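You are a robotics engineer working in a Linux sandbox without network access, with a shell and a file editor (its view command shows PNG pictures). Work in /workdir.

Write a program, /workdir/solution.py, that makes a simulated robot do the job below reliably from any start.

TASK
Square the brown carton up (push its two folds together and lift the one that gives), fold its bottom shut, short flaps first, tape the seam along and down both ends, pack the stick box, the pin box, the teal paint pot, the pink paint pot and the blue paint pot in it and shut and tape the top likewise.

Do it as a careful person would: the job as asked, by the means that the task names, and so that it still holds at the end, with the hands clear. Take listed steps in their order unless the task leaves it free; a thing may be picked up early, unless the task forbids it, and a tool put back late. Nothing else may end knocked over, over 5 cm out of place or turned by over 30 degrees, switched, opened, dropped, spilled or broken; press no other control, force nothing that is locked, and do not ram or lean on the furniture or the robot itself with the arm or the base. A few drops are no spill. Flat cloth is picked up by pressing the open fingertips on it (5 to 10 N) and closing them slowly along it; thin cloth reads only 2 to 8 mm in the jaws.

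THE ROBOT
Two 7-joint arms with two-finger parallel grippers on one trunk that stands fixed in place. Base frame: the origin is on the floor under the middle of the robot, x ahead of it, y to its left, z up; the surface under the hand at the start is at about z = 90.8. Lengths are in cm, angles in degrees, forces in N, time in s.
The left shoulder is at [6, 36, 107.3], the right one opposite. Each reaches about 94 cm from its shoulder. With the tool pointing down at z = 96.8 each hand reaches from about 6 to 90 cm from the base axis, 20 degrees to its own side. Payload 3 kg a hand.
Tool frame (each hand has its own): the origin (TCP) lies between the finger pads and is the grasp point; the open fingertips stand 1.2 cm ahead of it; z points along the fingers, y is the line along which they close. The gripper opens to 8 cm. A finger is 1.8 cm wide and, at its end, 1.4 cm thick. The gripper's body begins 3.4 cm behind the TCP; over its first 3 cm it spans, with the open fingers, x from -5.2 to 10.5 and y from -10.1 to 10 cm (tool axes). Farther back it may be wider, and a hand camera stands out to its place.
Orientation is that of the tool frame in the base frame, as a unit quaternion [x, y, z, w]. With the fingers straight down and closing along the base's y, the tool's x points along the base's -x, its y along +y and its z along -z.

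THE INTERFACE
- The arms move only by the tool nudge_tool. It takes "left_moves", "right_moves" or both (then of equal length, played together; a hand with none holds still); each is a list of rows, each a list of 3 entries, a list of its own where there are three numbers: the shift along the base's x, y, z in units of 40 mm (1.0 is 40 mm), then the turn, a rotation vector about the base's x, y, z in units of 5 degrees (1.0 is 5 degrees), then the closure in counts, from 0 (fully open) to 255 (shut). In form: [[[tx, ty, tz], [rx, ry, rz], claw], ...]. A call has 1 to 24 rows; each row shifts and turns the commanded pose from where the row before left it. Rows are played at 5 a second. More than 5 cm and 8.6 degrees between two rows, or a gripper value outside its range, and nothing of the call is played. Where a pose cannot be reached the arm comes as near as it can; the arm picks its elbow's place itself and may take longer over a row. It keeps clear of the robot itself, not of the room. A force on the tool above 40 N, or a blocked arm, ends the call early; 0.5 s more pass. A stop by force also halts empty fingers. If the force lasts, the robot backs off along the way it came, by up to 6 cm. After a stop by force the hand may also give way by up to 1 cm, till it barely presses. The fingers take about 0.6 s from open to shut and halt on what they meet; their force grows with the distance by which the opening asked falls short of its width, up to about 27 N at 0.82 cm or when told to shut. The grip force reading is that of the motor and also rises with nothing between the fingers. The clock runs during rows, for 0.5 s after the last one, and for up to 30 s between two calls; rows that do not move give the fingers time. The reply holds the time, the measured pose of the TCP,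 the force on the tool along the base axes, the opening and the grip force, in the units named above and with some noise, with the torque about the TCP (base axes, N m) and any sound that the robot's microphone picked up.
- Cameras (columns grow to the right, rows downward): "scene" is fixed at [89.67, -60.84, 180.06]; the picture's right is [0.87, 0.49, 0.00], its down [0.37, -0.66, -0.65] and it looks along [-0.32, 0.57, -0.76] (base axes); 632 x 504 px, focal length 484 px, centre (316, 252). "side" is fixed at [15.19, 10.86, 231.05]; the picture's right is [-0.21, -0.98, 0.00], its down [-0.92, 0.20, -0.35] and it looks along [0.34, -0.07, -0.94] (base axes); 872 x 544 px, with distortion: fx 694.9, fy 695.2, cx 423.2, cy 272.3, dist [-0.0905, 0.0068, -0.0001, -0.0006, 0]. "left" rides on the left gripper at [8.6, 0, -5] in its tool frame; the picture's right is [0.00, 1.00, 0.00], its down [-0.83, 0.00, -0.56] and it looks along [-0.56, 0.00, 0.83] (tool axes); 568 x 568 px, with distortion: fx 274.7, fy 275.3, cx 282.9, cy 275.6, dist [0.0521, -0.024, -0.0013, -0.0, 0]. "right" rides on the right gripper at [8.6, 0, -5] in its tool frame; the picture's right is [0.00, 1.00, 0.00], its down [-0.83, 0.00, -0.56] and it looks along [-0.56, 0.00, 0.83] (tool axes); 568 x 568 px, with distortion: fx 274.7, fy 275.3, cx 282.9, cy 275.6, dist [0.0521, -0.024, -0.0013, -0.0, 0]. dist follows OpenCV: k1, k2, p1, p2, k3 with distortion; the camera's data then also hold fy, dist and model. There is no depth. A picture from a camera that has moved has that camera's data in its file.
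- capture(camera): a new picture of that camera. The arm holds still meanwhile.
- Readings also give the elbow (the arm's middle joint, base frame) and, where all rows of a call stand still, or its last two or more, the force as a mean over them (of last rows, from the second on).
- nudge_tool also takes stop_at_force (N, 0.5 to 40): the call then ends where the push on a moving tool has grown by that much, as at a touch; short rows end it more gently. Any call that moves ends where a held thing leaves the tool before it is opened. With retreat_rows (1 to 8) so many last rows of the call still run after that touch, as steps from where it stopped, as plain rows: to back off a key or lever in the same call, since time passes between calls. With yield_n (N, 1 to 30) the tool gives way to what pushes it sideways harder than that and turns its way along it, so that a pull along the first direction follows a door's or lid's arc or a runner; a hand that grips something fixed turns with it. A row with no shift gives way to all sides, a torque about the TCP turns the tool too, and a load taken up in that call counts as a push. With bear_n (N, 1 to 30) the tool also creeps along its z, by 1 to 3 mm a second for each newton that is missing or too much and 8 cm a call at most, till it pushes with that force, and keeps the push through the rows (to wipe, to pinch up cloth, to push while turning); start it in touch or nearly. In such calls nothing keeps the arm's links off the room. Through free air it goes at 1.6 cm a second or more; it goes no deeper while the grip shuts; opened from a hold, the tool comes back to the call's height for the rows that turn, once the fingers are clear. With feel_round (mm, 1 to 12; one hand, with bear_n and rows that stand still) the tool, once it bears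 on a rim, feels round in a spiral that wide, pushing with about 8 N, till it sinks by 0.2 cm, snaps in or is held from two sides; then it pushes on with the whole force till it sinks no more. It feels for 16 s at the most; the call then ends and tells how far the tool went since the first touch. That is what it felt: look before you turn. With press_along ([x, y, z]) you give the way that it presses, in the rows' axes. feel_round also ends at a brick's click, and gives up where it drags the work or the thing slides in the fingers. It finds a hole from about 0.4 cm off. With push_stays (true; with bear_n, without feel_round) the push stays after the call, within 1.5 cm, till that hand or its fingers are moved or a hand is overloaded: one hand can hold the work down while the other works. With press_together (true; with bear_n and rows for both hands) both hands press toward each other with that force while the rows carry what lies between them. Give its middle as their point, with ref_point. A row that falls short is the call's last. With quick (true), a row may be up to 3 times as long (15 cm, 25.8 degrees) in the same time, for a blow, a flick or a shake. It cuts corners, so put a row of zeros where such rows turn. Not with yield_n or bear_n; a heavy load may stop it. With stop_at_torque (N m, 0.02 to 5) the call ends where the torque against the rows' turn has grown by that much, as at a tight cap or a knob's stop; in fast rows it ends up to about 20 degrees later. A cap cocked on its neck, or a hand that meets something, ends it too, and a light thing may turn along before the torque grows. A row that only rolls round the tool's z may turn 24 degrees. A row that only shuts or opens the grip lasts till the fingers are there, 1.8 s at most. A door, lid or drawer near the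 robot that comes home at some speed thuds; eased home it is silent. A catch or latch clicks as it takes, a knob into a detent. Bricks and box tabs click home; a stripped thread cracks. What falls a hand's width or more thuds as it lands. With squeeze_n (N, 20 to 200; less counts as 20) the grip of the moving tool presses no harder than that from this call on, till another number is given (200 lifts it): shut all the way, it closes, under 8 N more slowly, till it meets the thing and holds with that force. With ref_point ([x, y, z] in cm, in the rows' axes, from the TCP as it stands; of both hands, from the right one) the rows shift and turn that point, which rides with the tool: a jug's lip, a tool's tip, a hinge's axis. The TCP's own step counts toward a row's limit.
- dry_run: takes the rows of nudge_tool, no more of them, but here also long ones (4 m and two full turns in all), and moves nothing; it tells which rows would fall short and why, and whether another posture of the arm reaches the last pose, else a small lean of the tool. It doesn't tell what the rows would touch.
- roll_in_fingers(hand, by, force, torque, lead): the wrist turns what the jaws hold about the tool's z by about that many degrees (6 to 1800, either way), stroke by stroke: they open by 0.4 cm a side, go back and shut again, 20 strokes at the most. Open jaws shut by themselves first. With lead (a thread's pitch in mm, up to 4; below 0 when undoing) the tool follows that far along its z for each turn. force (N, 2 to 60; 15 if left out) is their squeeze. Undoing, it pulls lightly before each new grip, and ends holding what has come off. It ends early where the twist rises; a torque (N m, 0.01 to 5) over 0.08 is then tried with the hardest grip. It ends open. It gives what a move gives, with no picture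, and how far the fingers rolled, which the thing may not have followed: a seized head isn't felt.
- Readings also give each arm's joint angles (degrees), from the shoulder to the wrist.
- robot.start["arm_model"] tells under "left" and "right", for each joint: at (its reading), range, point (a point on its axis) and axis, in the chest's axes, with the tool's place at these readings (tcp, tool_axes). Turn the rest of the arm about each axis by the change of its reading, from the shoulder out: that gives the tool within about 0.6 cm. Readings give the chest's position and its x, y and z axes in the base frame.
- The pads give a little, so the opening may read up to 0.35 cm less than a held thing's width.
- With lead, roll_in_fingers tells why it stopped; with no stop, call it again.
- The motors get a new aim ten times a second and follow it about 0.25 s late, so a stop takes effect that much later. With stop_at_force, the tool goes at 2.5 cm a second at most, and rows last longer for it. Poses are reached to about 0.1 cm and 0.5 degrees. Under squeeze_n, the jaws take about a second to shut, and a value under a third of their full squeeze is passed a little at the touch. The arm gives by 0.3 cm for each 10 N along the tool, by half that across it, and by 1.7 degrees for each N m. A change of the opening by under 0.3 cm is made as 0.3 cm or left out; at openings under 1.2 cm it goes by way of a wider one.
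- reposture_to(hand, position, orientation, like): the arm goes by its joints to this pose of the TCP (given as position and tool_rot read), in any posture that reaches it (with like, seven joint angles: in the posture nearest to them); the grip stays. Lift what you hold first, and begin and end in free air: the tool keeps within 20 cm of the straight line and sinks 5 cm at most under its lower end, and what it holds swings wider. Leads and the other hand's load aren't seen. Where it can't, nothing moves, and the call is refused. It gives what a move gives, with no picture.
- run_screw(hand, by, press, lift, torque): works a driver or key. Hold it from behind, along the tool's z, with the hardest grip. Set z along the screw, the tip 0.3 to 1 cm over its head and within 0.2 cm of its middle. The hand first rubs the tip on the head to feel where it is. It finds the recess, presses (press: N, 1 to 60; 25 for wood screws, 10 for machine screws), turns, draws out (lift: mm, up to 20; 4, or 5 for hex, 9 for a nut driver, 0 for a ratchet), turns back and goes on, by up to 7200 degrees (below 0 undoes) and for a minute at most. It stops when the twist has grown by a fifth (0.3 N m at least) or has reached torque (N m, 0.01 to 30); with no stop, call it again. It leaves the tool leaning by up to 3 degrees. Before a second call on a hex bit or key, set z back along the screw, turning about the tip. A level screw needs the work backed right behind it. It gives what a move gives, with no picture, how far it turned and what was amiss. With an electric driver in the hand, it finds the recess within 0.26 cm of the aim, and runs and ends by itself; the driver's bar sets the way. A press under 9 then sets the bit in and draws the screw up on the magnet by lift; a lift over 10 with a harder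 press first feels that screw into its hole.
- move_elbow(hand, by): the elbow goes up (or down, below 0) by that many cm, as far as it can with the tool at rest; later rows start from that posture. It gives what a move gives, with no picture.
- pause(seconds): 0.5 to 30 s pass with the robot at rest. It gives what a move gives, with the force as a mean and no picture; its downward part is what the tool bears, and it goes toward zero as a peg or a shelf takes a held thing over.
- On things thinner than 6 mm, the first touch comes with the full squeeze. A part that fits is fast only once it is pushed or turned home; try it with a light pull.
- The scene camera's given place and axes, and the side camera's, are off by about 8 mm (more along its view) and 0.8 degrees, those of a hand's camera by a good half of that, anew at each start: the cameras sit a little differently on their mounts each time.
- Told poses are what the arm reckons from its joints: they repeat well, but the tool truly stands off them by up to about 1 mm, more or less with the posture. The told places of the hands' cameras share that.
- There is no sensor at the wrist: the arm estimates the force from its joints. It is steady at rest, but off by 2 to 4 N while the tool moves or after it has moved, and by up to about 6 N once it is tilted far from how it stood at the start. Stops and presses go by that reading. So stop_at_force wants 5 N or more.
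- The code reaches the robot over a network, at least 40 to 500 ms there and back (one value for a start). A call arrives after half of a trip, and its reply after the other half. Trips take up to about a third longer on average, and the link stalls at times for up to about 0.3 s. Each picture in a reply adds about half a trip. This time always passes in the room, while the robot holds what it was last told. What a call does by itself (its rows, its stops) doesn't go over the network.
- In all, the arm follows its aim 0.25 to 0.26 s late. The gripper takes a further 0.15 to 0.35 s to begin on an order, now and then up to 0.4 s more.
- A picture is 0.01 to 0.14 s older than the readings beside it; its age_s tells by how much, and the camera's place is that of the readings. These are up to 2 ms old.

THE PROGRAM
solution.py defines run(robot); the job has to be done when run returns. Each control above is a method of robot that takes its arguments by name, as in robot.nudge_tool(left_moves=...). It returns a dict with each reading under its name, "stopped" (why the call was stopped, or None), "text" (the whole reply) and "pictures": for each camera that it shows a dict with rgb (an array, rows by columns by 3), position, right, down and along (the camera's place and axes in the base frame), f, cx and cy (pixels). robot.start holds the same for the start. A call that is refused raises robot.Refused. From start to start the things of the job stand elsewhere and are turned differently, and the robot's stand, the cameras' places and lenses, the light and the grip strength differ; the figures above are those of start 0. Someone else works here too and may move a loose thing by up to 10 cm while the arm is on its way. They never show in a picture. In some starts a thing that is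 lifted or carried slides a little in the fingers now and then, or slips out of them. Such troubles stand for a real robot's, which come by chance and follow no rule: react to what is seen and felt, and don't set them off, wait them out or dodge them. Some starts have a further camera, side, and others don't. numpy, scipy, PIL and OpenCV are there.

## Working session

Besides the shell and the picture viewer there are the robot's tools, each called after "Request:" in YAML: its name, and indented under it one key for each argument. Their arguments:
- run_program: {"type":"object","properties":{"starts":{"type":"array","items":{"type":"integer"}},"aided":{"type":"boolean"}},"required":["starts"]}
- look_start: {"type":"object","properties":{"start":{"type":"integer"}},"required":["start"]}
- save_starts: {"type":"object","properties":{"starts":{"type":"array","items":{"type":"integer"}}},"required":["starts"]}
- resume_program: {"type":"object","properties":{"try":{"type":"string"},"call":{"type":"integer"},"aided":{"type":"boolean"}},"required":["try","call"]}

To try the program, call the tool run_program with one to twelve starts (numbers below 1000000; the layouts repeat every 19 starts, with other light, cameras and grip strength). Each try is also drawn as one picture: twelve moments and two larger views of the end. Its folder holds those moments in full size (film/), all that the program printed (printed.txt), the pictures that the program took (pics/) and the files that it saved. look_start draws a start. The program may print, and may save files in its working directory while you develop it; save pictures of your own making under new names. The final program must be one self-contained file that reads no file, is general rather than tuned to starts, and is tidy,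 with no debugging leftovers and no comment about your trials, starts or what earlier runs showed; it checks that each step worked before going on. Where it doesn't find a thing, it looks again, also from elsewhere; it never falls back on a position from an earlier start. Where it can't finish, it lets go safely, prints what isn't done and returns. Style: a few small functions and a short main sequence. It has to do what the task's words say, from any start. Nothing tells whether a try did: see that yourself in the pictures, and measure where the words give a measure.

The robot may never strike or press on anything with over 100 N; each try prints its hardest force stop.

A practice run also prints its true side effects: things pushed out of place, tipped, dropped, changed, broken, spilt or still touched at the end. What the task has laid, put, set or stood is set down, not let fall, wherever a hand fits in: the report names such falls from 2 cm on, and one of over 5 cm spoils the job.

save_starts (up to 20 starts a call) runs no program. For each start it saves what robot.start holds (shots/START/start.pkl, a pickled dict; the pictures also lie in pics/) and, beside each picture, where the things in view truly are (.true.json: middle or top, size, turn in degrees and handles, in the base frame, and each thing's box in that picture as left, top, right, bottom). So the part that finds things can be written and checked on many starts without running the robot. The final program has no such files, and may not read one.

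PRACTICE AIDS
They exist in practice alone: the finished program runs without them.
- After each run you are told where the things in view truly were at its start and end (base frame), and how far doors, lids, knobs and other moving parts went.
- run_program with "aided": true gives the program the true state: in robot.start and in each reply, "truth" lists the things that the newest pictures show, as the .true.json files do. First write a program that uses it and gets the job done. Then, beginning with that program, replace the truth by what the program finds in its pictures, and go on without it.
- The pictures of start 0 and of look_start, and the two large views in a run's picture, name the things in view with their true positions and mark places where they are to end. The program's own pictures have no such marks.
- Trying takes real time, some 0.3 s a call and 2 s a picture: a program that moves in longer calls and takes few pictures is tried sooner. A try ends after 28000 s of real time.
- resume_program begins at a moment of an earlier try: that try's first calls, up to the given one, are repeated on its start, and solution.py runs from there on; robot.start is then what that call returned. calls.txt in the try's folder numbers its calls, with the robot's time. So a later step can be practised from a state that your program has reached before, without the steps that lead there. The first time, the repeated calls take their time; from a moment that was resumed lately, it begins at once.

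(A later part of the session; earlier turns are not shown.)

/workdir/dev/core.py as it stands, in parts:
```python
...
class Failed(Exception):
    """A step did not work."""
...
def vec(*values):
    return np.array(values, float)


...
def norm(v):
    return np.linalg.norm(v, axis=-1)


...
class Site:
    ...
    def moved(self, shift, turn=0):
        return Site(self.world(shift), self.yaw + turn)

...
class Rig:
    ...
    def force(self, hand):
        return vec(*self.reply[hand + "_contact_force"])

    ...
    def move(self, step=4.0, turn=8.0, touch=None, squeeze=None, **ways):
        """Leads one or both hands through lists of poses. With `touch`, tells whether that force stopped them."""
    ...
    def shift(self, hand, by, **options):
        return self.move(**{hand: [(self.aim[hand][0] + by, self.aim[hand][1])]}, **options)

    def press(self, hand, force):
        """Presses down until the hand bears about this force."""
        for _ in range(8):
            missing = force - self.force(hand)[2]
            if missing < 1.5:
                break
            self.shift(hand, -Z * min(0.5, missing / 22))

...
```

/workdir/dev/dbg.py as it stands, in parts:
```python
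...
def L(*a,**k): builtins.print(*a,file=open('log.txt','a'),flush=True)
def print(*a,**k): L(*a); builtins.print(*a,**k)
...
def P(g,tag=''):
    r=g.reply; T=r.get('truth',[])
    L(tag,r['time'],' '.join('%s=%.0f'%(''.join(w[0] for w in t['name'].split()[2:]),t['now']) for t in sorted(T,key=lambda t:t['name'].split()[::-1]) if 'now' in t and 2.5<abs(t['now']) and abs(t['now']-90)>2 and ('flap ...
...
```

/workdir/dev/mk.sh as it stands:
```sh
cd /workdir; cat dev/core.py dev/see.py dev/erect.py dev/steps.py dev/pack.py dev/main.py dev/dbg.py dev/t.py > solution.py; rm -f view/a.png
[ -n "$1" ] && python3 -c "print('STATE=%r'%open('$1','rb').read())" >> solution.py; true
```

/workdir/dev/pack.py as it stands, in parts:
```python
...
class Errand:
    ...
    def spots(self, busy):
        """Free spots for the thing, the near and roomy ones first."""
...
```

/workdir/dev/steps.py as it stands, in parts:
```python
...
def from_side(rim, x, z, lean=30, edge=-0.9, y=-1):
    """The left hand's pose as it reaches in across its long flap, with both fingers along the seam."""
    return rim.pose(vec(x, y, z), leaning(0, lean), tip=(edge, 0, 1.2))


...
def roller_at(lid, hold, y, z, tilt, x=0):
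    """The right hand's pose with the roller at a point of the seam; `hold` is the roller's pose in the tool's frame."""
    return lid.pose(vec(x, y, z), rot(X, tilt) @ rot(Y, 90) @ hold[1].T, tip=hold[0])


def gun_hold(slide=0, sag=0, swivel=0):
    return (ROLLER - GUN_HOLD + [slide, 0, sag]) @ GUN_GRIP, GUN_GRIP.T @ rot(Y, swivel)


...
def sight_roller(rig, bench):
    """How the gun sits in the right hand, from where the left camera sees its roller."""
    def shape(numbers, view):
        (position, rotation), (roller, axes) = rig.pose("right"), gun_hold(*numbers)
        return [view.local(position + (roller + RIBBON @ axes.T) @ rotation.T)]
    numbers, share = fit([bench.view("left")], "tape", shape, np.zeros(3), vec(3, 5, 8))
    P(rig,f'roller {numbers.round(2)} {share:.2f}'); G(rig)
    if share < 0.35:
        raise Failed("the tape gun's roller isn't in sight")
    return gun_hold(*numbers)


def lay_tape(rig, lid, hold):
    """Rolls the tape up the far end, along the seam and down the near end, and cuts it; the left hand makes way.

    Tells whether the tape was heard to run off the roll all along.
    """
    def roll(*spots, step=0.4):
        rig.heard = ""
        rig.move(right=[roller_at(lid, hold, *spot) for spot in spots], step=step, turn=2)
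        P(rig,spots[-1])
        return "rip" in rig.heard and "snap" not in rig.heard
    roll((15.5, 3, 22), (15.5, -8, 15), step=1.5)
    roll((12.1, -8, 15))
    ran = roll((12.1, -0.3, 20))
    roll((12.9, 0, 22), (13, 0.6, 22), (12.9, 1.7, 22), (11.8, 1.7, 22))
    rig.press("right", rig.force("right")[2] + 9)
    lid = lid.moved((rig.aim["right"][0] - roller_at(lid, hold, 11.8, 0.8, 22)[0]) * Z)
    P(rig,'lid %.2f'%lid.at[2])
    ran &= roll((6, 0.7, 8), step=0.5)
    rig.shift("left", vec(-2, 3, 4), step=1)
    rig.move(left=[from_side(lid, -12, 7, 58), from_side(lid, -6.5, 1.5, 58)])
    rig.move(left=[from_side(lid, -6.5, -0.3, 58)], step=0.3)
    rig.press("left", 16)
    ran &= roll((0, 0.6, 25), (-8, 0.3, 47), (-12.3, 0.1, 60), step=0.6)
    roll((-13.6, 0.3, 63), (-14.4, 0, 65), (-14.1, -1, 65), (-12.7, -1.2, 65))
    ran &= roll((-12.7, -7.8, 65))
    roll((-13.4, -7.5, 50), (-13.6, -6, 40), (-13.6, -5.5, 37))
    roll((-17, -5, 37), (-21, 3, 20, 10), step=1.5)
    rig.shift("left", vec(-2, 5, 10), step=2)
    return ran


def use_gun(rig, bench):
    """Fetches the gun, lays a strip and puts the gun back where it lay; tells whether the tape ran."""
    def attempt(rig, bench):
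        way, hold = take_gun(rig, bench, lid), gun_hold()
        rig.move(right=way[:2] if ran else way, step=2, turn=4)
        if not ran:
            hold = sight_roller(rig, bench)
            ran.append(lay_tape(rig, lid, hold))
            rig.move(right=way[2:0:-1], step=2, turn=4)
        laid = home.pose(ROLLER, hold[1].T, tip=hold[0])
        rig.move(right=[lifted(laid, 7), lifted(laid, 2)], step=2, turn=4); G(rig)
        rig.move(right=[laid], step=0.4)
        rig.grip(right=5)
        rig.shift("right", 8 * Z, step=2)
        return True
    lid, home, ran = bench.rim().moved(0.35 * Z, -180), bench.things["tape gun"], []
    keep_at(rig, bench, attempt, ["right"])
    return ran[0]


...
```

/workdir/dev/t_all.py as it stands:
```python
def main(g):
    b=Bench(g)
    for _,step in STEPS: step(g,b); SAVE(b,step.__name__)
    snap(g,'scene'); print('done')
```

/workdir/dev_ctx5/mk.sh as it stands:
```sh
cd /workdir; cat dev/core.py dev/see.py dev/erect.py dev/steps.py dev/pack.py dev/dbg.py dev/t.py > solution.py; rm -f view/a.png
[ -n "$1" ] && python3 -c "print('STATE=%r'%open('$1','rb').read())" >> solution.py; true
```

View /workdir/view/a.png

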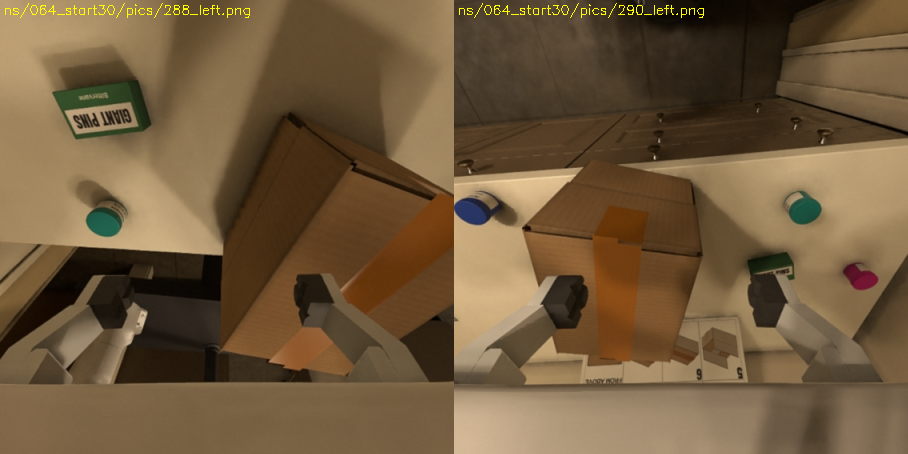

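```bash
cd /workdir; python3 - <<'E'
s=open('dev/steps.py').read()
a=s.index('def lay_tape'); b=s.index('def use_gun')
s=s[:a]+'''def lay_tape(rig, lid, hold):
    """Rolls the tape up the far end, along the seam and down the near end, and cuts it; the left hand makes way.

    Tells whether the tape was heard to run off the roll all along.
    """
    def roll(*spots, step=0.25):
        rig.heard = ""
        rig.move(right=[roller_at(lid, hold, *spot) for spot in spots], step=step, turn=2)
        P(rig,spots[-1]); L('      ',rig.heard.count('rip'),rig.reply['right_gripper_force'])
        return rig.heard.count("rip") > 1
    roll((15.5, 3, 22), (15.5, -5, 13), step=1.5)
    ran = roll((11.9, -5, 13), (11.9, -2.5, 22), (11.9, -0.6, 22), step=0.2)
    roll((13, -0.2, 22), (13.3, 0.6, 22), (13, 1.9, 22), (10.9, 1.9, 22), (10.9, 1.6, 22), step=0.5)
    rig.press("right", rig.force("right")[2] + 9)
    lid = lid.moved((rig.aim["right"][0] - roller_at(lid, hold, 10.9, 0.8, 22)[0]) * Z)
    P(rig,'lid %.2f'%lid.at[2])
    if not roll((5.8, 0.7, 8)):
        roll((8, 4, 15), (15.5, 6, 22), (15.5, 6, 22, 14), step=1.5)
        return False
    rig.shift("left", vec(-2, 3, 4), step=1)
    rig.move(left=[from_side(lid, -12, 7, 58), from_side(lid, -6.5, 1.5, 58)])
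    rig.move(left=[from_side(lid, -6.5, -0.3, 58)], step=0.3)
    rig.press("left", 16)
    ran &= roll((0, 0.6, 25), (-8, 0.3, 47), (-12.3, 0.1, 58), step=0.35)
    roll((-13.8, 0.3, 60), (-15, 0, 60), (-14.6, -1.1, 60), step=0.4)
    ran &= roll((-12.4, -1.1, 60), (-12.4, -5.2, 60))
    roll((-16, -5, 45), (-24, 3, 20, 10), step=1.5)
    return ran


'''+s[b:]
s=s.replace('''            ran.append(lay_tape(rig, lid, hold))
''','''            ran.append(lay_tape(rig, lid, hold))
''')
open('dev/steps.py','w').write(s)
E
sed -n '/^def use_gun/,/^# ---.*turning/p' dev/steps.py | head -5; head -30 runs/061_start30/log.txt | cut -c1-170 | tail -16
```

```text
def use_gun(rig, bench):
    """Fetches the gun, lays a strip and puts the gun back where it lay; tells whether the tape ran."""
    def attempt(rig, bench):
        way, hold = take_gun(rig, bench, lid), gun_hold()
        rig.move(right=way[:2] if ran else way, step=2, turn=4)
  see stick box [94.  32.5 36.6] 0.92 err [ 0.19 -0.03]
  see tape gun [ 72.9 -39.8  14.4] 0.88 
  see carton [72.   5.8  4.3] 0.99 err [ 0.07 -0.  ]
== survey0 42.8
  park teal paint pot left [60. 24.] grip [150.   0.   7.] ('->', 60.0, 26.0)
  see teal paint pot [60.  23.8  1.7] 0.77 err [ 0.   -0.02]
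took teal paint pot 62.5  (71.9, 5.8, 90.4, -86.0, 0) [1.3, -0.3, 0.4] [-0.5, 1.0, -1.1] 4.75 7.99 
  see teal paint pot [60.1 26.   4.2] 1.00 err [ 0.09 -0.04]
  see carton [72.   5.7  4.3] 0.95 err [ 0.06 -0.07]
pushed -26.8 88.8  (71.9, 7.1, 90.4, -86.0, 0) [-1.5, 12.2, 4.3] [0.4, -11.6, -2.5] 0.0 7.99  l[0.09, 0.62, 0.12] r[0.08, -0.73, 0.01]
20 91.6 rw=20 (71.9, 7.1, 90.4, -86.0, 0) [-1.1, 12.0, 4.1] [0.6, -11.0, 0.3] 0.0 7.99  l[0.1, 0.64, 0.12] r[0.15, -0.64, 0.06]
45 95.4 rw=46 (72.0, -1.4, 90.5, -91.0, 0) [-0.2, 9.8, 0.5] [-0.3, -4.5, 2.0] 0.0 7.99 
square 102.8  (71.8, -3.4, 90.4, -92.0, 0) [-1.4, 3.9, -1.5] [-0.7, -1.1, 8.3] 0.0 7.96  r[-0.06, -0.06, 0.65]
tube [71.9 -3.4 -2.1 91. ] 0.73 [72.         -3.74141216 90.24027205] 110.8  (71.9, -3.4, 90.4, -92.0, 0) [0.7, 0.4, -2.3] [-0.3, 1.0, 8.7] 0.0 7.99  r[-0.02, 0.03, 0.62]
pinched 126.8  (71.9, -3.2, 90.5, -92.0, 0) [-0.4, -0.8, -0.9] [1.4, 0.5, -1.4] 0.32 0.32 
  see standing [66.  -3.9  0.1 89.9  0.8  0.8] 0.76 true [65.8 -4. ] 0.0 89.9
```

```bash
cd /workdir; python3 - <<'E'
s=open('dev/steps.py').read()
a=s.index('    roll((15.5, 3, 22), (15.5, -5, 13)'); b=s.index('    rig.shift("left", vec(-2, 3, 4)')
s=s[:a]+'''    for _ in range(3):
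        roll((11, 4, 20), (15.5, 3, 22), (15.5, -5, 13), step=1.5)
        ran = roll((11.9, -5, 13), (11.9, -2.5, 22), (11.9, -0.6, 22), step=0.2)
        roll((13, -0.2, 22), (13.3, 0.6, 22), (13, 1.9, 22), (10.9, 1.9, 22), (10.9, 1.6, 22), step=0.5)
        rig.press("right", rig.force("right")[2] + 9)
        lid = lid.moved((rig.aim["right"][0] - roller_at(lid, hold, 10.9, 0.8, 22)[0]) * Z)
        P(rig,'lid %.2f'%lid.at[2])
        stuck = roll((5.8, 0.7, 8))
        if ran and stuck:
            break
    if not stuck:
        roll((11, 4, 20), (15.5, 6, 22), (15.5, 6, 22, 14), step=1.5)
        return False
'''+s[b:]
s=s.replace('''    if share < 0.35:
        raise Failed("the tape gun's roller isn't in sight")
    return gun_hold(*numbers)''','''    return gun_hold(*numbers) if share > 0.35 else gun_hold()''')
open('dev/steps.py','w').write(s)
E
cat > dev/sum.py <<'E'
# compact summary of logs: sum.py NNN
import sys,glob,re
import numpy as np
for d in sorted(glob.glob(f'/workdir/runs/{sys.argv[1]}*')):
    T=open(d+'/log.txt').read().split('\n'); rips=[]; err={}; sq=[]; ev=[]; fmax=0; sh=[]; gf=0; st=[0]
    for l in T:
        m=re.match(r'\s+(\d+) ([\d.]+)$',l)
        if m: rips.append(m[1]); gf=m[2]
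        m=re.match(r'\s+see (.*?) \[(.*?)\] ([\d.]+) (err|true) \[(.*?)\] ?(\S*) ?(\S*)',l)
        if m:
            a=np.array(m[2].split(),float); e=np.array(m[5].split(),float)
            if m[4]=='true':
                st.append(abs(a[:2]-e).max()); sh.append(float(m[3]))
                if m[7] not in('None',''): sq.append(float(m[7]))
            elif 'survey0' in ev: err[m[1][:4]]=max(err.get(m[1][:4],0),round(float(abs(e).max()),1))
        if l.startswith('=='): ev.append(l.split()[1])
        if re.match(r'  park|Looking|FAILED|caught',l): print('    ',l[:170])
        for f in re.findall(r'\[(-?[\d.]+), (-?[\d.]+), (-?[\d.]+)\]',l) if not l.startswith((' l',' r')) else []:
            if np.linalg.norm(np.array(f,float))>21: print('     force',l[:140])
    print(d.split('/')[-1],ev[-1:], 'rips',''.join(rips),'grip',gf,'err',err,'carton %.1f share %.2f'%(max(st),min(sh or [0])),'corner',min(sq or [0]),max(sq or [0]),[l[5:] for l in T if l.startswith('tape [')][::2])
E
cp dev/t_all.py dev/t.py; sh dev/mk.sh; python3 dev/sum.py 061
```

```text
       park teal paint pot left [60. 24.] grip [150.   0.   7.] ('->', 60.0, 26.0)
     FAILED 377.7 the arm was stopped: stopped in row 8 (right hand): the arm was blocked (forearm on something outside); the commanded pose is now the measured one [('tape_se
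061_start30 ['fold_shut0'] rips  grip 0 err {'teal': 0.1, 'cart': 0.1, 'tape': 0.3} carton 0.5 share 0.76 corner 87.7 89.9 []
       park teal paint pot left [69. 37.] grip [165.   0.   7.] ('->', 66.0, 42.0)
       park pink paint pot left [63. 60.] grip [90. 46.  7.] ('->', 64.0, 50.0)
       park stick box left [94. 50.] grip [ 0 46  0] ('->', 82.0, 50.0)
     Looking again: the stick box has been moved.
       park stick box left [87. 50.] grip [25. 15.  7.] ('->', 82.0, 50.0)
061_start9 ['tape_seam1'] rips  grip 0 err {'teal': 0.2, 'cart': 0.1, 'tape': 0.3, 'blue': 0.1, 'pin ': 0.3, 'pink': 0.1, 'stic': 0.4} carton 0.3 share 0.70 corner 87.8 89.5 ['[0.55 0.57 0.65]', '[0.66 0.66 0.71]']
```

Request:
run_program:
  starts: [95,96,97,98,99,100]
  aided: true

```text
start 95: the program ran to its end; ended at 38 s after 20 calls; force stops 0; side effects: none; picture: runs/065_start95/film.png
truly, at the start (base frame, cm): brown carton middle [66.3, 1.0, 90.6], turned -75.0 degrees; stick box middle [94.7, 32.3, 91.9], turned 92.0 degrees; brown carton inside top [62.0, -0.2, 99.3], turned -75.0 degrees; pin box middle [59.1, 40.4, 92.3], turned -40.0 degrees; teal paint pot middle [84.8, 22.1, 92.5], turned 164.0 degrees; pink paint pot middle [66.9, 24.6, 92.5], turned 101.0 degrees; blue paint pot middle [60.4, -39.7, 92.5], turned -161.0 degrees; brown carton back bottom flap middle [61.8, -17.9, 91.6], turned to 0.0 degrees (shut 90.0, open 0.0); brown carton right bottom flap middle [63.1, -21.1, 90.9], turned to -0.0 degrees (shut 90.0, open 0.0); brown carton back wall middle [70.8, -15.4, 91.6], turned to 178.0 degrees (shut 90.0, open 0.0); brown carton right wall middle [71.8, -18.8, 90.9], turned to 2.0 degrees (shut 90.0, open 0.0); brown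 carton front bottom flap middle [57.3, -1.5, 90.6], turned to 0.0 degrees (shut 90.0, open 0.0); brown carton left bottom flap middle [56.7, 2.0, 91.3], turned to 0.0 degrees (shut 90.0, open 0.0); brown carton back top flap middle [79.9, -12.9, 91.6], turned to 0.0 degrees (shut 90.0, open 0.0); brown carton left wall middle [65.4, 4.4, 91.3], turned to 2.0 degrees (shut 90.0, open 0.0); brown carton right top flap middle [80.4, -16.4, 90.9], turned to -0.0 degrees (shut 90.0, open 0.0)
truly, at the end (base frame, cm): brown carton middle [66.3, 1.0, 90.6], turned -75.0 degrees; stick box middle [94.7, 32.3, 91.9], turned 92.0 degrees; brown carton inside top [62.0, -0.2, 99.3], turned -75.0 degrees; pin box middle [59.1, 40.4, 92.3], turned -40.0 degrees; teal paint pot middle [84.8, 22.1, 92.5], turned 164.0 degrees; pink paint pot middle [66.9, 24.6, 92.5], turned 101.0 degrees; blue paint pot middle [60.4, -39.7, 92.5], turned -161.0 degrees; brown carton left bottom flap middle [56.7, 2.0, 91.3], turned to 0.0 degrees (shut 90.0, open 0.0); brown carton left wall middle [65.4, 4.4, 91.3], turned to 2.0 degrees (shut 90.0, open 0.0); brown carton front bottom flap middle [57.3, -1.5, 90.6], turned to 0.0 degrees (shut 90.0, open 0.0); brown carton left top flap middle [74.1, 6.8, 91.3], turned to 0.0 degrees (shut 90.0, open 0.0); brown carton front top flap middle [75.4, 3.5, 90.6], turned to 0.0 degrees (shut 90.0, open 0.0); brown carton back bottom flap middle [61.8, -17.9, 91.6], turned to 0.0 degrees (shut 90.0, open 0.0); brown carton back wall middle [70.8, -15.4, 91.6], turned to 178.0 degrees (shut 90.0, open 0.0); brown carton right bottom flap middle [63.1, -21.1, 90.9], turned to -0.0 degrees (shut 90.0, open 0.0); brown carton back top flap middle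 [79.9, -12.9, 91.6], turned to 0.0 degrees (shut 90.0, open 0.0)
truly, parts that move: brown carton back bottom flap turns from 90 (shut) to 0 (open) degrees: 0 at the start, 0 to 0 on the way, 0 at the end; brown carton right bottom flap turns from 90 (shut) to 0 (open) degrees: -0 at the start, -0 to -0 on the way, -0 at the end; brown carton back wall turns from 90 (shut) to 0 (open) degrees: 178 at the start, 178 to 178 on the way, 178 at the end; brown carton right wall turns from 90 (shut) to 0 (open) degrees: 2 at the start, 2 to 2 on the way, 2 at the end; brown carton front bottom flap turns from 90 (shut) to 0 (open) degrees: 0 at the start, 0 to 0 on the way, 0 at the end; brown carton left bottom flap turns from 90 (shut) to 0 (open) degrees: 0 at the start, 0 to 0 on the way, 0 at the end; brown carton back top flap turns from 90 (shut) to 0 (open) degrees: 0 at the start, 0 to 0 on the way, 0 at the end; brown carton left wall turns from 90 (shut) to 0 (open) degrees: 2 at the start, 2 to 2 on the way, 2 at the end
FAILED 37.7 the arm was stopped: row 13 (row 13: the arm would meet the other arm; short by 1.9 cm and 0.0 degrees) [('survey', 632), ('feel_counter', 614), ('move', 216)]

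start 96: the program ran to its end; ended at 545 s after 219 calls; force stops 0; side effects: none; picture: runs/065_start96/film.png
truly, at the start (base frame, cm): brown carton middle [70.2, 19.4, 92.0], turned -89.0 degrees; stick box middle [89.3, 48.9, 93.2], turned 148.0 degrees; brown carton inside top [65.7, 19.4, 100.7], turned -89.0 degrees; pin box middle [64.2, 38.8, 93.6], turned 107.0 degrees; teal paint pot middle [65.8, 53.0, 93.8], turned 111.0 degrees; pink paint pot middle [74.9, 55.3, 93.8], turned -168.0 degrees; blue paint pot middle [55.4, -23.6, 93.8], turned -67.0 degrees; brown carton back bottom flap middle [61.0, 2.3, 93.0], turned to 0.0 degrees (shut 90.0, open 0.0); brown carton right bottom flap middle [61.4, -1.2, 92.3], turned to -0.0 degrees (shut 90.0, open 0.0); brown carton right wall middle [70.4, -1.1, 92.3], turned to 2.0 degrees (shut 90.0, open 0.0); brown carton back wall middle [70.4, 2.5, 93.0], turned to 178.0 degrees (shut 90.0, open 0.0); brown carton right top flap middle [79.4, -0.9, 92.3], turned to -0.0 degrees (shut 90.0, open 0.0); brown carton back top flap middle [79.8, 2.6, 93.0], turned to 0.0 degrees (shut 90.0, open 0.0); blue tape gun middle [77.1, -22.6, 94.7], turned 11.0 degrees; brown carton front bottom flap middle [60.8, 19.3, 92.0], turned to 0.0 degrees (shut 90.0, open 0.0); brown carton left bottom flap middle [61.1, 22.8, 92.7], turned to 0.0 degrees (shut 90.0, open 0.0)
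truly, at the end (base frame, cm): brown carton middle [63.5, -4.3, 105.5], turned -11.0 degrees; stick box middle [89.3, 48.9, 93.2], turned 148.0 degrees; brown carton inside top [65.1, 4.2, 110.0], turned -11.0 degrees; pin box middle [57.9, 42.3, 93.6], turned 111.0 degrees; teal paint pot middle [65.8, 53.0, 93.8], turned 111.0 degrees; pink paint pot middle [74.9, 55.3, 93.8], turned -168.0 degrees; blue paint pot middle [55.4, -23.6, 93.8], turned -67.0 degrees; brown carton front bottom flap middle [64.3, -0.1, 110.5], turned to 90.3 degrees (shut 90.0, open 0.0); brown carton back bottom flap middle [66.6, 8.4, 110.5], turned to 90.3 degrees (shut 90.0, open 0.0); brown carton left bottom flap middle [57.7, 5.5, 110.2], turned to 90.0 degrees (shut 90.0, open 0.0); brown carton back wall middle [67.4, 12.6, 105.5], turned to 92.3 degrees (shut 90.0, open 0.0); brown carton left wall middle [53.5, 6.5, 105.5], turned to 87.7 degrees (shut 90.0, open 0.0); brown carton right bottom flap middle [73.2, 2.8, 110.2], turned to 90.0 degrees (shut 90.0, open 0.0); brown carton right wall middle [77.4, 1.8, 105.5], turned to 87.7 degrees (shut 90.0, open 0.0); brown carton front top flap middle [63.5, -4.2, 96.1], turned to 1.6 degrees (shut 90.0, open 0.0); brown carton back top flap middle [67.4, 12.5, 96.1], turned to 0.7 degrees (shut 90.0, open 0.0)
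truly, parts that move: brown carton back bottom flap turns from 90 (shut) to 0 (open) degrees: 0 at the start, -0.2 to 90.3 on the way, 90.3 at the end; brown carton right bottom flap turns from 90 (shut) to 0 (open) degrees: -0 at the start, -0 to 129 on the way, 90 at the end; brown carton right wall turns from 90 (shut) to 0 (open) degrees: 2 at the start, 2 to 94.3 on the way, 87.7 at the end; brown carton back wall turns from 90 (shut) to 0 (open) degrees: 178 at the start, 85.7 to 178 on the way, 92.3 at the end; brown carton right top flap turns from 90 (shut) to 0 (open) degrees: -0 at the start, -0 to -0 on the way, -0 at the end; brown carton back top flap turns from 90 (shut) to 0 (open) degrees: 0 at the start, 0 to 1.5 on the way, 0.7 at the end; brown carton front bottom flap turns from 90 (shut) to 0 (open) degrees: 0 at the start, -0.3 to 90.3 on the way, 90.3 at the end; brown carton left bottom flap turns from 90 (shut) to 0 (open) degrees: 0 at the start, -0.7 to 128.4 on the way, 90 at the end
FAILED 544.3 the tape doesn't cover the seam [('tape_seam', 971)]

start 97: the program ran to its end; ended at 62 s after 20 calls; force stops 0; side effects: none; picture: runs/065_start97/film.png
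truly, at the start (base frame, cm): brown carton middle [66.1, -6.8, 91.2], turned -100.0 degrees; stick box middle [70.0, 14.6, 92.4], turned -17.0 degrees; brown carton inside top [61.7, -6.1, 99.8], turned -100.0 degrees; pin box middle [71.9, 29.9, 92.8], turned 176.0 degrees; teal paint pot middle [86.1, 15.7, 93.0], turned -52.0 degrees; pink paint pot middle [60.6, 25.1, 93.0], turned -104.0 degrees; blue paint pot middle [54.1, -40.3, 93.0], turned 85.0 degrees; brown carton back wall middle [63.3, -23.6, 92.2], turned to 178.0 degrees (shut 90.0, open 0.0); brown carton right wall middle [62.7, -27.1, 91.5], turned to 2.0 degrees (shut 90.0, open 0.0); brown carton back top flap middle [72.5, -25.2, 92.2], turned to 0.0 degrees (shut 90.0, open 0.0); brown carton right top flap middle [71.5, -28.6, 91.5], turned to -0.0 degrees (shut 90.0, open 0.0); brown carton back bottom flap middle [54.0, -22.0, 92.2], turned to 0.0 degrees (shut 90.0, open 0.0); brown carton right bottom flap middle [53.8, -25.5, 91.5], turned to -0.0 degrees (shut 90.0, open 0.0); brown carton front top flap middle [75.4, -8.4, 91.2], turned to 0.0 degrees (shut 90.0, open 0.0); blue tape gun middle [75.0, -47.4, 93.9], turned 8.0 degrees; brown carton left wall middle [66.7, -3.4, 91.9], turned to 2.0 degrees (shut 90.0, open 0.0)
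truly, at the end (base frame, cm): brown carton middle [66.1, -6.8, 91.2], turned -100.0 degrees; stick box middle [70.0, 14.6, 92.4], turned -17.0 degrees; brown carton inside top [61.7, -6.1, 99.8], turned -100.0 degrees; pin box middle [71.9, 29.9, 92.8], turned 176.0 degrees; teal paint pot middle [86.1, 15.7, 93.0], turned -52.0 degrees; pink paint pot middle [60.6, 25.1, 93.0], turned -104.0 degrees; blue paint pot middle [54.1, -40.3, 93.0], turned 85.0 degrees; brown carton left bottom flap middle [57.8, -1.9, 91.9], turned to 0.0 degrees (shut 90.0, open 0.0); brown carton front bottom flap middle [56.9, -5.3, 91.2], turned to 0.0 degrees (shut 90.0, open 0.0); brown carton left wall middle [66.7, -3.4, 91.9], turned to 2.0 degrees (shut 90.0, open 0.0); brown carton left top flap middle [75.6, -4.9, 91.9], turned to 0.0 degrees (shut 90.0, open 0.0); brown carton front top flap middle [75.4, -8.4, 91.2], turned to 0.0 degrees (shut 90.0, open 0.0); brown carton back bottom flap middle [54.0, -22.0, 92.2], turned to 0.0 degrees (shut 90.0, open 0.0); wide side unit top drawer middle [72.5, 6.2, 75.0], slid to 0.0 (shut 0.0, open 40.0); brown carton back wall middle [63.3, -23.6, 92.2], turned to 178.0 degrees (shut 90.0, open 0.0); brown carton right bottom flap middle [53.8, -25.5, 91.5], turned to -0.0 degrees (shut 90.0, open 0.0)
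truly, parts that move: brown carton back wall turns from 90 (shut) to 0 (open) degrees: 178 at the start, 178 to 178 on the way, 178 at the end; brown carton right wall turns from 90 (shut) to 0 (open) degrees: 2 at the start, 2 to 2 on the way, 2 at the end; brown carton back top flap turns from 90 (shut) to 0 (open) degrees: 0 at the start, 0 to 0 on the way, 0 at the end; brown carton right top flap turns from 90 (shut) to 0 (open) degrees: -0 at the start, -0 to -0 on the way, -0 at the end; brown carton back bottom flap turns from 90 (shut) to 0 (open) degrees: 0 at the start, 0 to 0 on the way, 0 at the end; brown carton right bottom flap turns from 90 (shut) to 0 (open) degrees: -0 at the start, -0 to -0 on the way, -0 at the end; brown carton front top flap turns from 90 (shut) to 0 (open) degrees: 0 at the start, 0 to 0 on the way, 0 at the end; brown carton left wall turns from 90 (shut) to 0 (open) degrees: 2 at the start, 2 to 2 on the way, 2 at the end
FAILED 61.2 the arm was stopped: row 13 (row 13: the arm would meet the other arm; short by 1.7 cm and 0.0 degrees) [('survey', 632), ('feel_counter', 614), ('move', 216)]

start 98: the program ran to its end; ended at 601 s after 258 calls; force stops 0; side effects: none; picture: runs/065_start98/film.png
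truly, at the start (base frame, cm): brown carton middle [77.8, -10.1, 91.0], turned -118.0 degrees; stick box middle [89.1, 21.3, 92.2], turned -83.0 degrees; brown carton inside top [73.9, -8.0, 99.7], turned -118.0 degrees; pin box middle [75.9, 10.6, 92.6], turned 10.0 degrees; teal paint pot middle [71.3, 29.8, 92.8], turned 136.0 degrees; pink paint pot middle [65.7, 18.3, 92.8], turned 85.0 degrees; blue paint pot middle [56.6, -43.3, 92.8], turned -15.0 degrees; brown carton right bottom flap middle [60.3, -23.9, 91.3], turned to -0.0 degrees (shut 90.0, open 0.0); brown carton back bottom flap middle [61.6, -20.6, 92.0], turned to 0.0 degrees (shut 90.0, open 0.0); brown carton right wall middle [68.2, -28.2, 91.3], turned to 2.0 degrees (shut 90.0, open 0.0); brown carton back wall middle [69.8, -25.1, 92.0], turned to 178.0 degrees (shut 90.0, open 0.0); brown carton left bottom flap middle [71.6, -2.7, 91.7], turned to 0.0 degrees (shut 90.0, open 0.0); brown carton front bottom flap middle [69.6, -5.6, 91.0], turned to 0.0 degrees (shut 90.0, open 0.0); brown carton right top flap middle [76.1, -32.4, 91.3], turned to -0.0 degrees (shut 90.0, open 0.0); brown carton back top flap middle [78.1, -29.5, 92.0], turned to 0.0 degrees (shut 90.0, open 0.0)
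truly, at the end (base frame, cm): brown carton middle [64.7, -12.7, 104.5], turned -12.0 degrees; stick box middle [89.1, 21.3, 92.2], turned -83.0 degrees; brown carton inside top [66.5, -4.2, 108.9], turned -12.0 degrees; pin box middle [80.2, 28.0, 92.6], turned 24.0 degrees; teal paint pot middle [71.3, 29.8, 92.8], turned 136.0 degrees; pink paint pot middle [73.9, 20.1, 92.8], turned 86.0 degrees; blue paint pot middle [60.1, -44.0, 92.8], turned -15.0 degrees; brown carton front bottom flap middle [65.6, -8.4, 109.5], turned to 90.3 degrees (shut 90.0, open 0.0); brown carton back bottom flap middle [67.8, 0.0, 109.5], turned to 90.3 degrees (shut 90.0, open 0.0); brown carton left bottom flap middle [59.0, -2.7, 109.1], turned to 90.0 degrees (shut 90.0, open 0.0); brown carton back wall middle [68.7, 4.2, 104.5], turned to 91.5 degrees (shut 90.0, open 0.0); brown carton left wall middle [54.8, -1.7, 104.5], turned to 88.5 degrees (shut 90.0, open 0.0); brown carton right bottom flap middle [74.4, -5.7, 109.1], turned to 90.0 degrees (shut 90.0, open 0.0); brown carton right wall middle [78.6, -6.7, 104.5], turned to 88.5 degrees (shut 90.0, open 0.0); brown carton front top flap middle [64.8, -12.6, 95.1], turned to 1.3 degrees (shut 90.0, open 0.0); brown carton back top flap middle [68.7, 4.2, 95.1], turned to 0.3 degrees (shut 90.0, open 0.0)
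truly, parts that move: brown carton right bottom flap turns from 90 (shut) to 0 (open) degrees: -0 at the start, -0.6 to 128.2 on the way, 90 at the end; brown carton back bottom flap turns from 90 (shut) to 0 (open) degrees: 0 at the start, 0 to 90.3 on the way, 90.3 at the end; brown carton right wall turns from 90 (shut) to 0 (open) degrees: 2 at the start, 2 to 94.3 on the way, 88.5 at the end; brown carton back wall turns from 90 (shut) to 0 (open) degrees: 178 at the start, 85.7 to 178 on the way, 91.5 at the end; brown carton left bottom flap turns from 90 (shut) to 0 (open) degrees: 0 at the start, -0.6 to 128.7 on the way, 90 at the end; brown carton front bottom flap turns from 90 (shut) to 0 (open) degrees: 0 at the start, -0.1 to 90.3 on the way, 90.3 at the end; brown carton right top flap turns from 90 (shut) to 0 (open) degrees: -0 at the start, -0 to -0 on the way, -0 at the end; brown carton back top flap turns from 90 (shut) to 0 (open) degrees: 0 at the start, -0.5 to 1 on the way, 0.3 at the end
FAILED 600.1 the tape doesn't cover the seam [('tape_seam', 971)]

start 99: the program ran to its end; ended at 36 s after 20 calls; force stops 0; side effects: none; picture: runs/065_start99/film.png
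truly, at the start (base frame, cm): brown carton middle [69.4, 0.8, 91.6], turned -89.0 degrees; stick box middle [83.6, 26.4, 92.9], turned 100.0 degrees; brown carton inside top [65.0, 0.7, 100.3], turned -89.0 degrees; pin box middle [68.4, 33.8, 93.3], turned 149.0 degrees; teal paint pot middle [94.8, 26.6, 93.5], turned -59.0 degrees; pink paint pot middle [66.1, 24.2, 93.5], turned -36.0 degrees; blue paint pot middle [55.9, -32.9, 93.5], turned 18.0 degrees; brown carton back bottom flap middle [60.4, -16.4, 92.6], turned to 0.0 degrees (shut 90.0, open 0.0); brown carton right bottom flap middle [60.9, -19.9, 91.9], turned to -0.0 degrees (shut 90.0, open 0.0); brown carton back wall middle [69.8, -16.2, 92.6], turned to 178.0 degrees (shut 90.0, open 0.0); brown carton right wall middle [69.9, -19.7, 91.9], turned to 2.0 degrees (shut 90.0, open 0.0); brown carton back top flap middle [79.2, -16.0, 92.6], turned to 0.0 degrees (shut 90.0, open 0.0); brown carton front bottom flap middle [60.1, 0.6, 91.6], turned to 0.0 degrees (shut 90.0, open 0.0); brown carton right top flap middle [78.9, -19.5, 91.9], turned to -0.0 degrees (shut 90.0, open 0.0); brown carton left bottom flap middle [60.4, 4.1, 92.3], turned to 0.0 degrees (shut 90.0, open 0.0); brown carton left wall middle [69.4, 4.3, 92.3], turned to 2.0 degrees (shut 90.0, open 0.0)
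truly, at the end (base frame, cm): brown carton middle [69.4, 0.8, 91.6], turned -89.0 degrees; stick box middle [83.6, 26.4, 92.9], turned 100.0 degrees; brown carton inside top [65.0, 0.7, 100.3], turned -89.0 degrees; pin box middle [68.4, 33.8, 93.3], turned 149.0 degrees; teal paint pot middle [94.8, 26.6, 93.5], turned -59.0 degrees; pink paint pot middle [66.1, 24.2, 93.5], turned -36.0 degrees; blue paint pot middle [55.9, -32.9, 93.5], turned 18.0 degrees; brown carton left bottom flap middle [60.4, 4.1, 92.3], turned to 0.0 degrees (shut 90.0, open 0.0); brown carton front bottom flap middle [60.1, 0.6, 91.6], turned to 0.0 degrees (shut 90.0, open 0.0); brown carton left wall middle [69.4, 4.3, 92.3], turned to 2.0 degrees (shut 90.0, open 0.0); brown carton left top flap middle [78.4, 4.5, 92.3], turned to 0.0 degrees (shut 90.0, open 0.0); brown carton front top flap middle [78.8, 1.0, 91.6], turned to 0.0 degrees (shut 90.0, open 0.0); brown carton back bottom flap middle [60.4, -16.4, 92.6], turned to 0.0 degrees (shut 90.0, open 0.0); brown carton back wall middle [69.8, -16.2, 92.6], turned to 178.0 degrees (shut 90.0, open 0.0); brown carton right bottom flap middle [60.9, -19.9, 91.9], turned to -0.0 degrees (shut 90.0, open 0.0); brown carton right wall middle [69.9, -19.7, 91.9], turned to 2.0 degrees (shut 90.0, open 0.0)
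truly, parts that move: brown carton back bottom flap turns from 90 (shut) to 0 (open) degrees: 0 at the start, 0 to 0 on the way, 0 at the end; brown carton right bottom flap turns from 90 (shut) to 0 (open) degrees: -0 at the start, -0 to -0 on the way, -0 at the end; brown carton back wall turns from 90 (shut) to 0 (open) degrees: 178 at the start, 178 to 178 on the way, 178 at the end; brown carton right wall turns from 90 (shut) to 0 (open) degrees: 2 at the start, 2 to 2 on the way, 2 at the end; brown carton back top flap turns from 90 (shut) to 0 (open) degrees: 0 at the start, 0 to 0 on the way, 0 at the end; brown carton front bottom flap turns from 90 (shut) to 0 (open) degrees: 0 at the start, 0 to 0 on the way, 0 at the end; brown carton right top flap turns from 90 (shut) to 0 (open) degrees: -0 at the start, -0 to -0 on the way, -0 at the end; brown carton left bottom flap turns from 90 (shut) to 0 (open) degrees: 0 at the start, 0 to 0 on the way, 0 at the end
FAILED 36.2 the arm was stopped: row 12 (row 12: the arm would meet the other arm; short by 1.1 cm and 0.0 degrees) [('survey', 632), ('feel_counter', 614), ('move', 216)]

start 100: the program ran to its end; ended at 246 s after 112 calls; force stops 0; side effects: kit carton back bottom is still touched; kit carton front bottom is still touched; picture: runs/065_start100/film.png
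truly, at the start (base frame, cm): stick box middle [93.2, 26.6, 93.1], turned -179.0 degrees; brown carton inside top [70.7, 5.8, 100.6], turned -110.0 degrees; pin box middle [75.6, 29.1, 93.5], turned 116.0 degrees; teal paint pot middle [66.7, 31.6, 93.7], turned 62.0 degrees; pink paint pot middle [71.0, 43.0, 93.7], turned -61.0 degrees; blue paint pot middle [61.6, -40.3, 93.7], turned 170.0 degrees; brown carton back bottom flap middle [60.3, -8.4, 92.9], turned to 0.0 degrees (shut 90.0, open 0.0); brown carton right bottom flap middle [59.4, -11.9, 92.2], turned to -0.0 degrees (shut 90.0, open 0.0); brown carton back wall middle [69.1, -11.7, 92.9], turned to 178.0 degrees (shut 90.0, open 0.0); brown carton right wall middle [67.9, -15.0, 92.2], turned to 2.0 degrees (shut 90.0, open 0.0); brown carton back top flap middle [77.9, -14.9, 92.9], turned to 0.0 degrees (shut 90.0, open 0.0); brown carton right top flap middle [76.3, -18.0, 92.2], turned to -0.0 degrees (shut 90.0, open 0.0); brown carton front bottom flap middle [66.1, 7.5, 91.9], turned to 0.0 degrees (shut 90.0, open 0.0); brown carton left bottom flap middle [67.7, 10.7, 92.6], turned to 0.0 degrees (shut 90.0, open 0.0); brown carton left wall middle [76.1, 7.6, 92.6], turned to 2.0 degrees (shut 90.0, open 0.0); brown carton front top flap middle [83.7, 1.1, 91.9], turned to 0.0 degrees (shut 90.0, open 0.0)
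truly, at the end (base frame, cm): brown carton middle [63.4, -12.3, 105.3], turned -12.0 degrees; stick box middle [93.2, 26.6, 93.1], turned -179.0 degrees; brown carton inside top [65.1, -3.8, 109.8], turned -12.0 degrees; pin box middle [75.6, 29.1, 93.5], turned 116.0 degrees; teal paint pot middle [66.7, 31.6, 93.7], turned 62.0 degrees; pink paint pot middle [71.0, 43.0, 93.7], turned -61.0 degrees; blue paint pot middle [61.6, -40.3, 93.7], turned 170.0 degrees; brown carton front bottom flap middle [64.3, -8.1, 110.4], turned to 89.8 degrees (shut 90.0, open 0.0); brown carton back bottom flap middle [66.7, 0.4, 110.4], turned to 90.0 degrees (shut 90.0, open 0.0); brown carton left bottom flap middle [57.7, -2.4, 110.0], turned to 89.8 degrees (shut 90.0, open 0.0); brown carton right bottom flap middle [73.2, -5.3, 110.0], turned to 89.8 degrees (shut 90.0, open 0.0); brown carton back wall middle [67.5, 4.6, 105.3], turned to 92.3 degrees (shut 90.0, open 0.0); brown carton left wall middle [53.5, -1.4, 105.3], turned to 87.7 degrees (shut 90.0, open 0.0); brown carton right wall middle [77.4, -6.3, 105.3], turned to 87.7 degrees (shut 90.0, open 0.0); brown carton front top flap middle [63.4, -12.2, 96.0], turned to 1.6 degrees (shut 90.0, open 0.0); brown carton back top flap middle [67.5, 4.6, 96.0], turned to 0.4 degrees (shut 90.0, open 0.0)
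truly, parts that move: brown carton back bottom flap turns from 90 (shut) to 0 (open) degrees: 0 at the start, -0.3 to 90 on the way, 90 at the end; brown carton right bottom flap turns from 90 (shut) to 0 (open) degrees: -0 at the start, -0.2 to 129.7 on the way, 89.8 at the end; brown carton back wall turns from 90 (shut) to 0 (open) degrees: 178 at the start, 86.3 to 178 on the way, 92.3 at the end; brown carton right wall turns from 90 (shut) to 0 (open) degrees: 2 at the start, 2 to 93.7 on the way, 87.7 at the end; brown carton back top flap turns from 90 (shut) to 0 (open) degrees: 0 at the start, -0.2 to 1.4 on the way, 0.4 at the end; brown carton right top flap turns from 90 (shut) to 0 (open) degrees: -0 at the start, -0 to -0 on the way, -0 at the end; brown carton front bottom flap turns from 90 (shut) to 0 (open) degrees: 0 at the start, -0.3 to 89.8 on the way, 89.8 at the end; brown carton left bottom flap turns from 90 (shut) to 0 (open) degrees: 0 at the start, -0.7 to 127.2 on the way, 89.8 at the end
FAILED 244.4 the right hand can't reach [ 38.   2. 115.] [('tape_seam', 966), ('use_gun', 946), ('keep_at', 594), ('attempt', 933), ('take_gun', 874)]
```

```bash
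cd /workdir; python3 dev/sum.py 065
```

```text
     FAILED 244.4 the right hand can't reach [ 38.   2. 115.] [('tape_seam', 966), ('use_gun', 946), ('keep_at', 594), ('attempt', 933), ('take_gun', 874)]
065_start100 ['fold_shut0'] rips  grip 0 err {'cart': 0} carton 0.4 share 0.75 corner 87.7 88.7 []
     FAILED 37.7 the arm was stopped: row 13 (row 13: the arm would meet the other arm; short by 1.9 cm and 0.0 degrees) [('survey', 632), ('feel_counter', 614), ('move', 216)
065_start95 [] rips  grip 0 err {} carton 0.0 share 0.00 corner 0 0 []
       park pin box left [64. 39.] grip [107.   0.   7.] ('->', 58.0, 42.0)
     FAILED 544.3 the tape doesn't cover the seam [('tape_seam', 971)]
065_start96 ['fold_shut0'] rips 02010101020100201020102010 grip 26.1 err {'pin ': 0.3, 'cart': 0.1, 'tape': 0.2} carton 0.5 share 0.74 corner 87.7 89.3 ['[-0.02 -0.01  0.  ]']
     FAILED 61.2 the arm was stopped: row 13 (row 13: the arm would meet the other arm; short by 1.7 cm and 0.0 degrees) [('survey', 632), ('feel_counter', 614), ('move', 216)
065_start97 [] rips  grip 0 err {} carton 0.0 share 0.00 corner 0 0 []
       park blue paint pot right [ 56. -43.] grip [0. 0. 7.] ('->', 60.0, -44.0)
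       park pink paint pot left [66. 18.] grip [0. 0. 7.] ('->', 74.0, 20.0)
       park pin box left [76. 11.] grip [10.  0.  7.] ('->', 80.0, 28.0)
       park carton right [ 78. -10.] grip [0 0 0] ('->', 70.0, -10.0)
     FAILED 600.1 the tape doesn't cover the seam [('tape_seam', 971)]
065_start98 ['fold_shut0'] rips 02010201020100201010102010 grip 24.8 err {'blue': 0.1, 'pink': 0.1, 'pin ': 0.2, 'cart': 0.1, 'tape': 0.3} carton 0.3 share 0.75 corner 88.0 89.9 ['[-0.    0.    0.02]']
     FAILED 36.2 the arm was stopped: row 12 (row 12: the arm would meet the other arm; short by 1.1 cm and 0.0 degrees) [('survey', 632), ('feel_counter', 614), ('move', 216)
065_start99 [] rips  grip 0 err {} carton 0.0 share 0.00 corner 0 0 []
```

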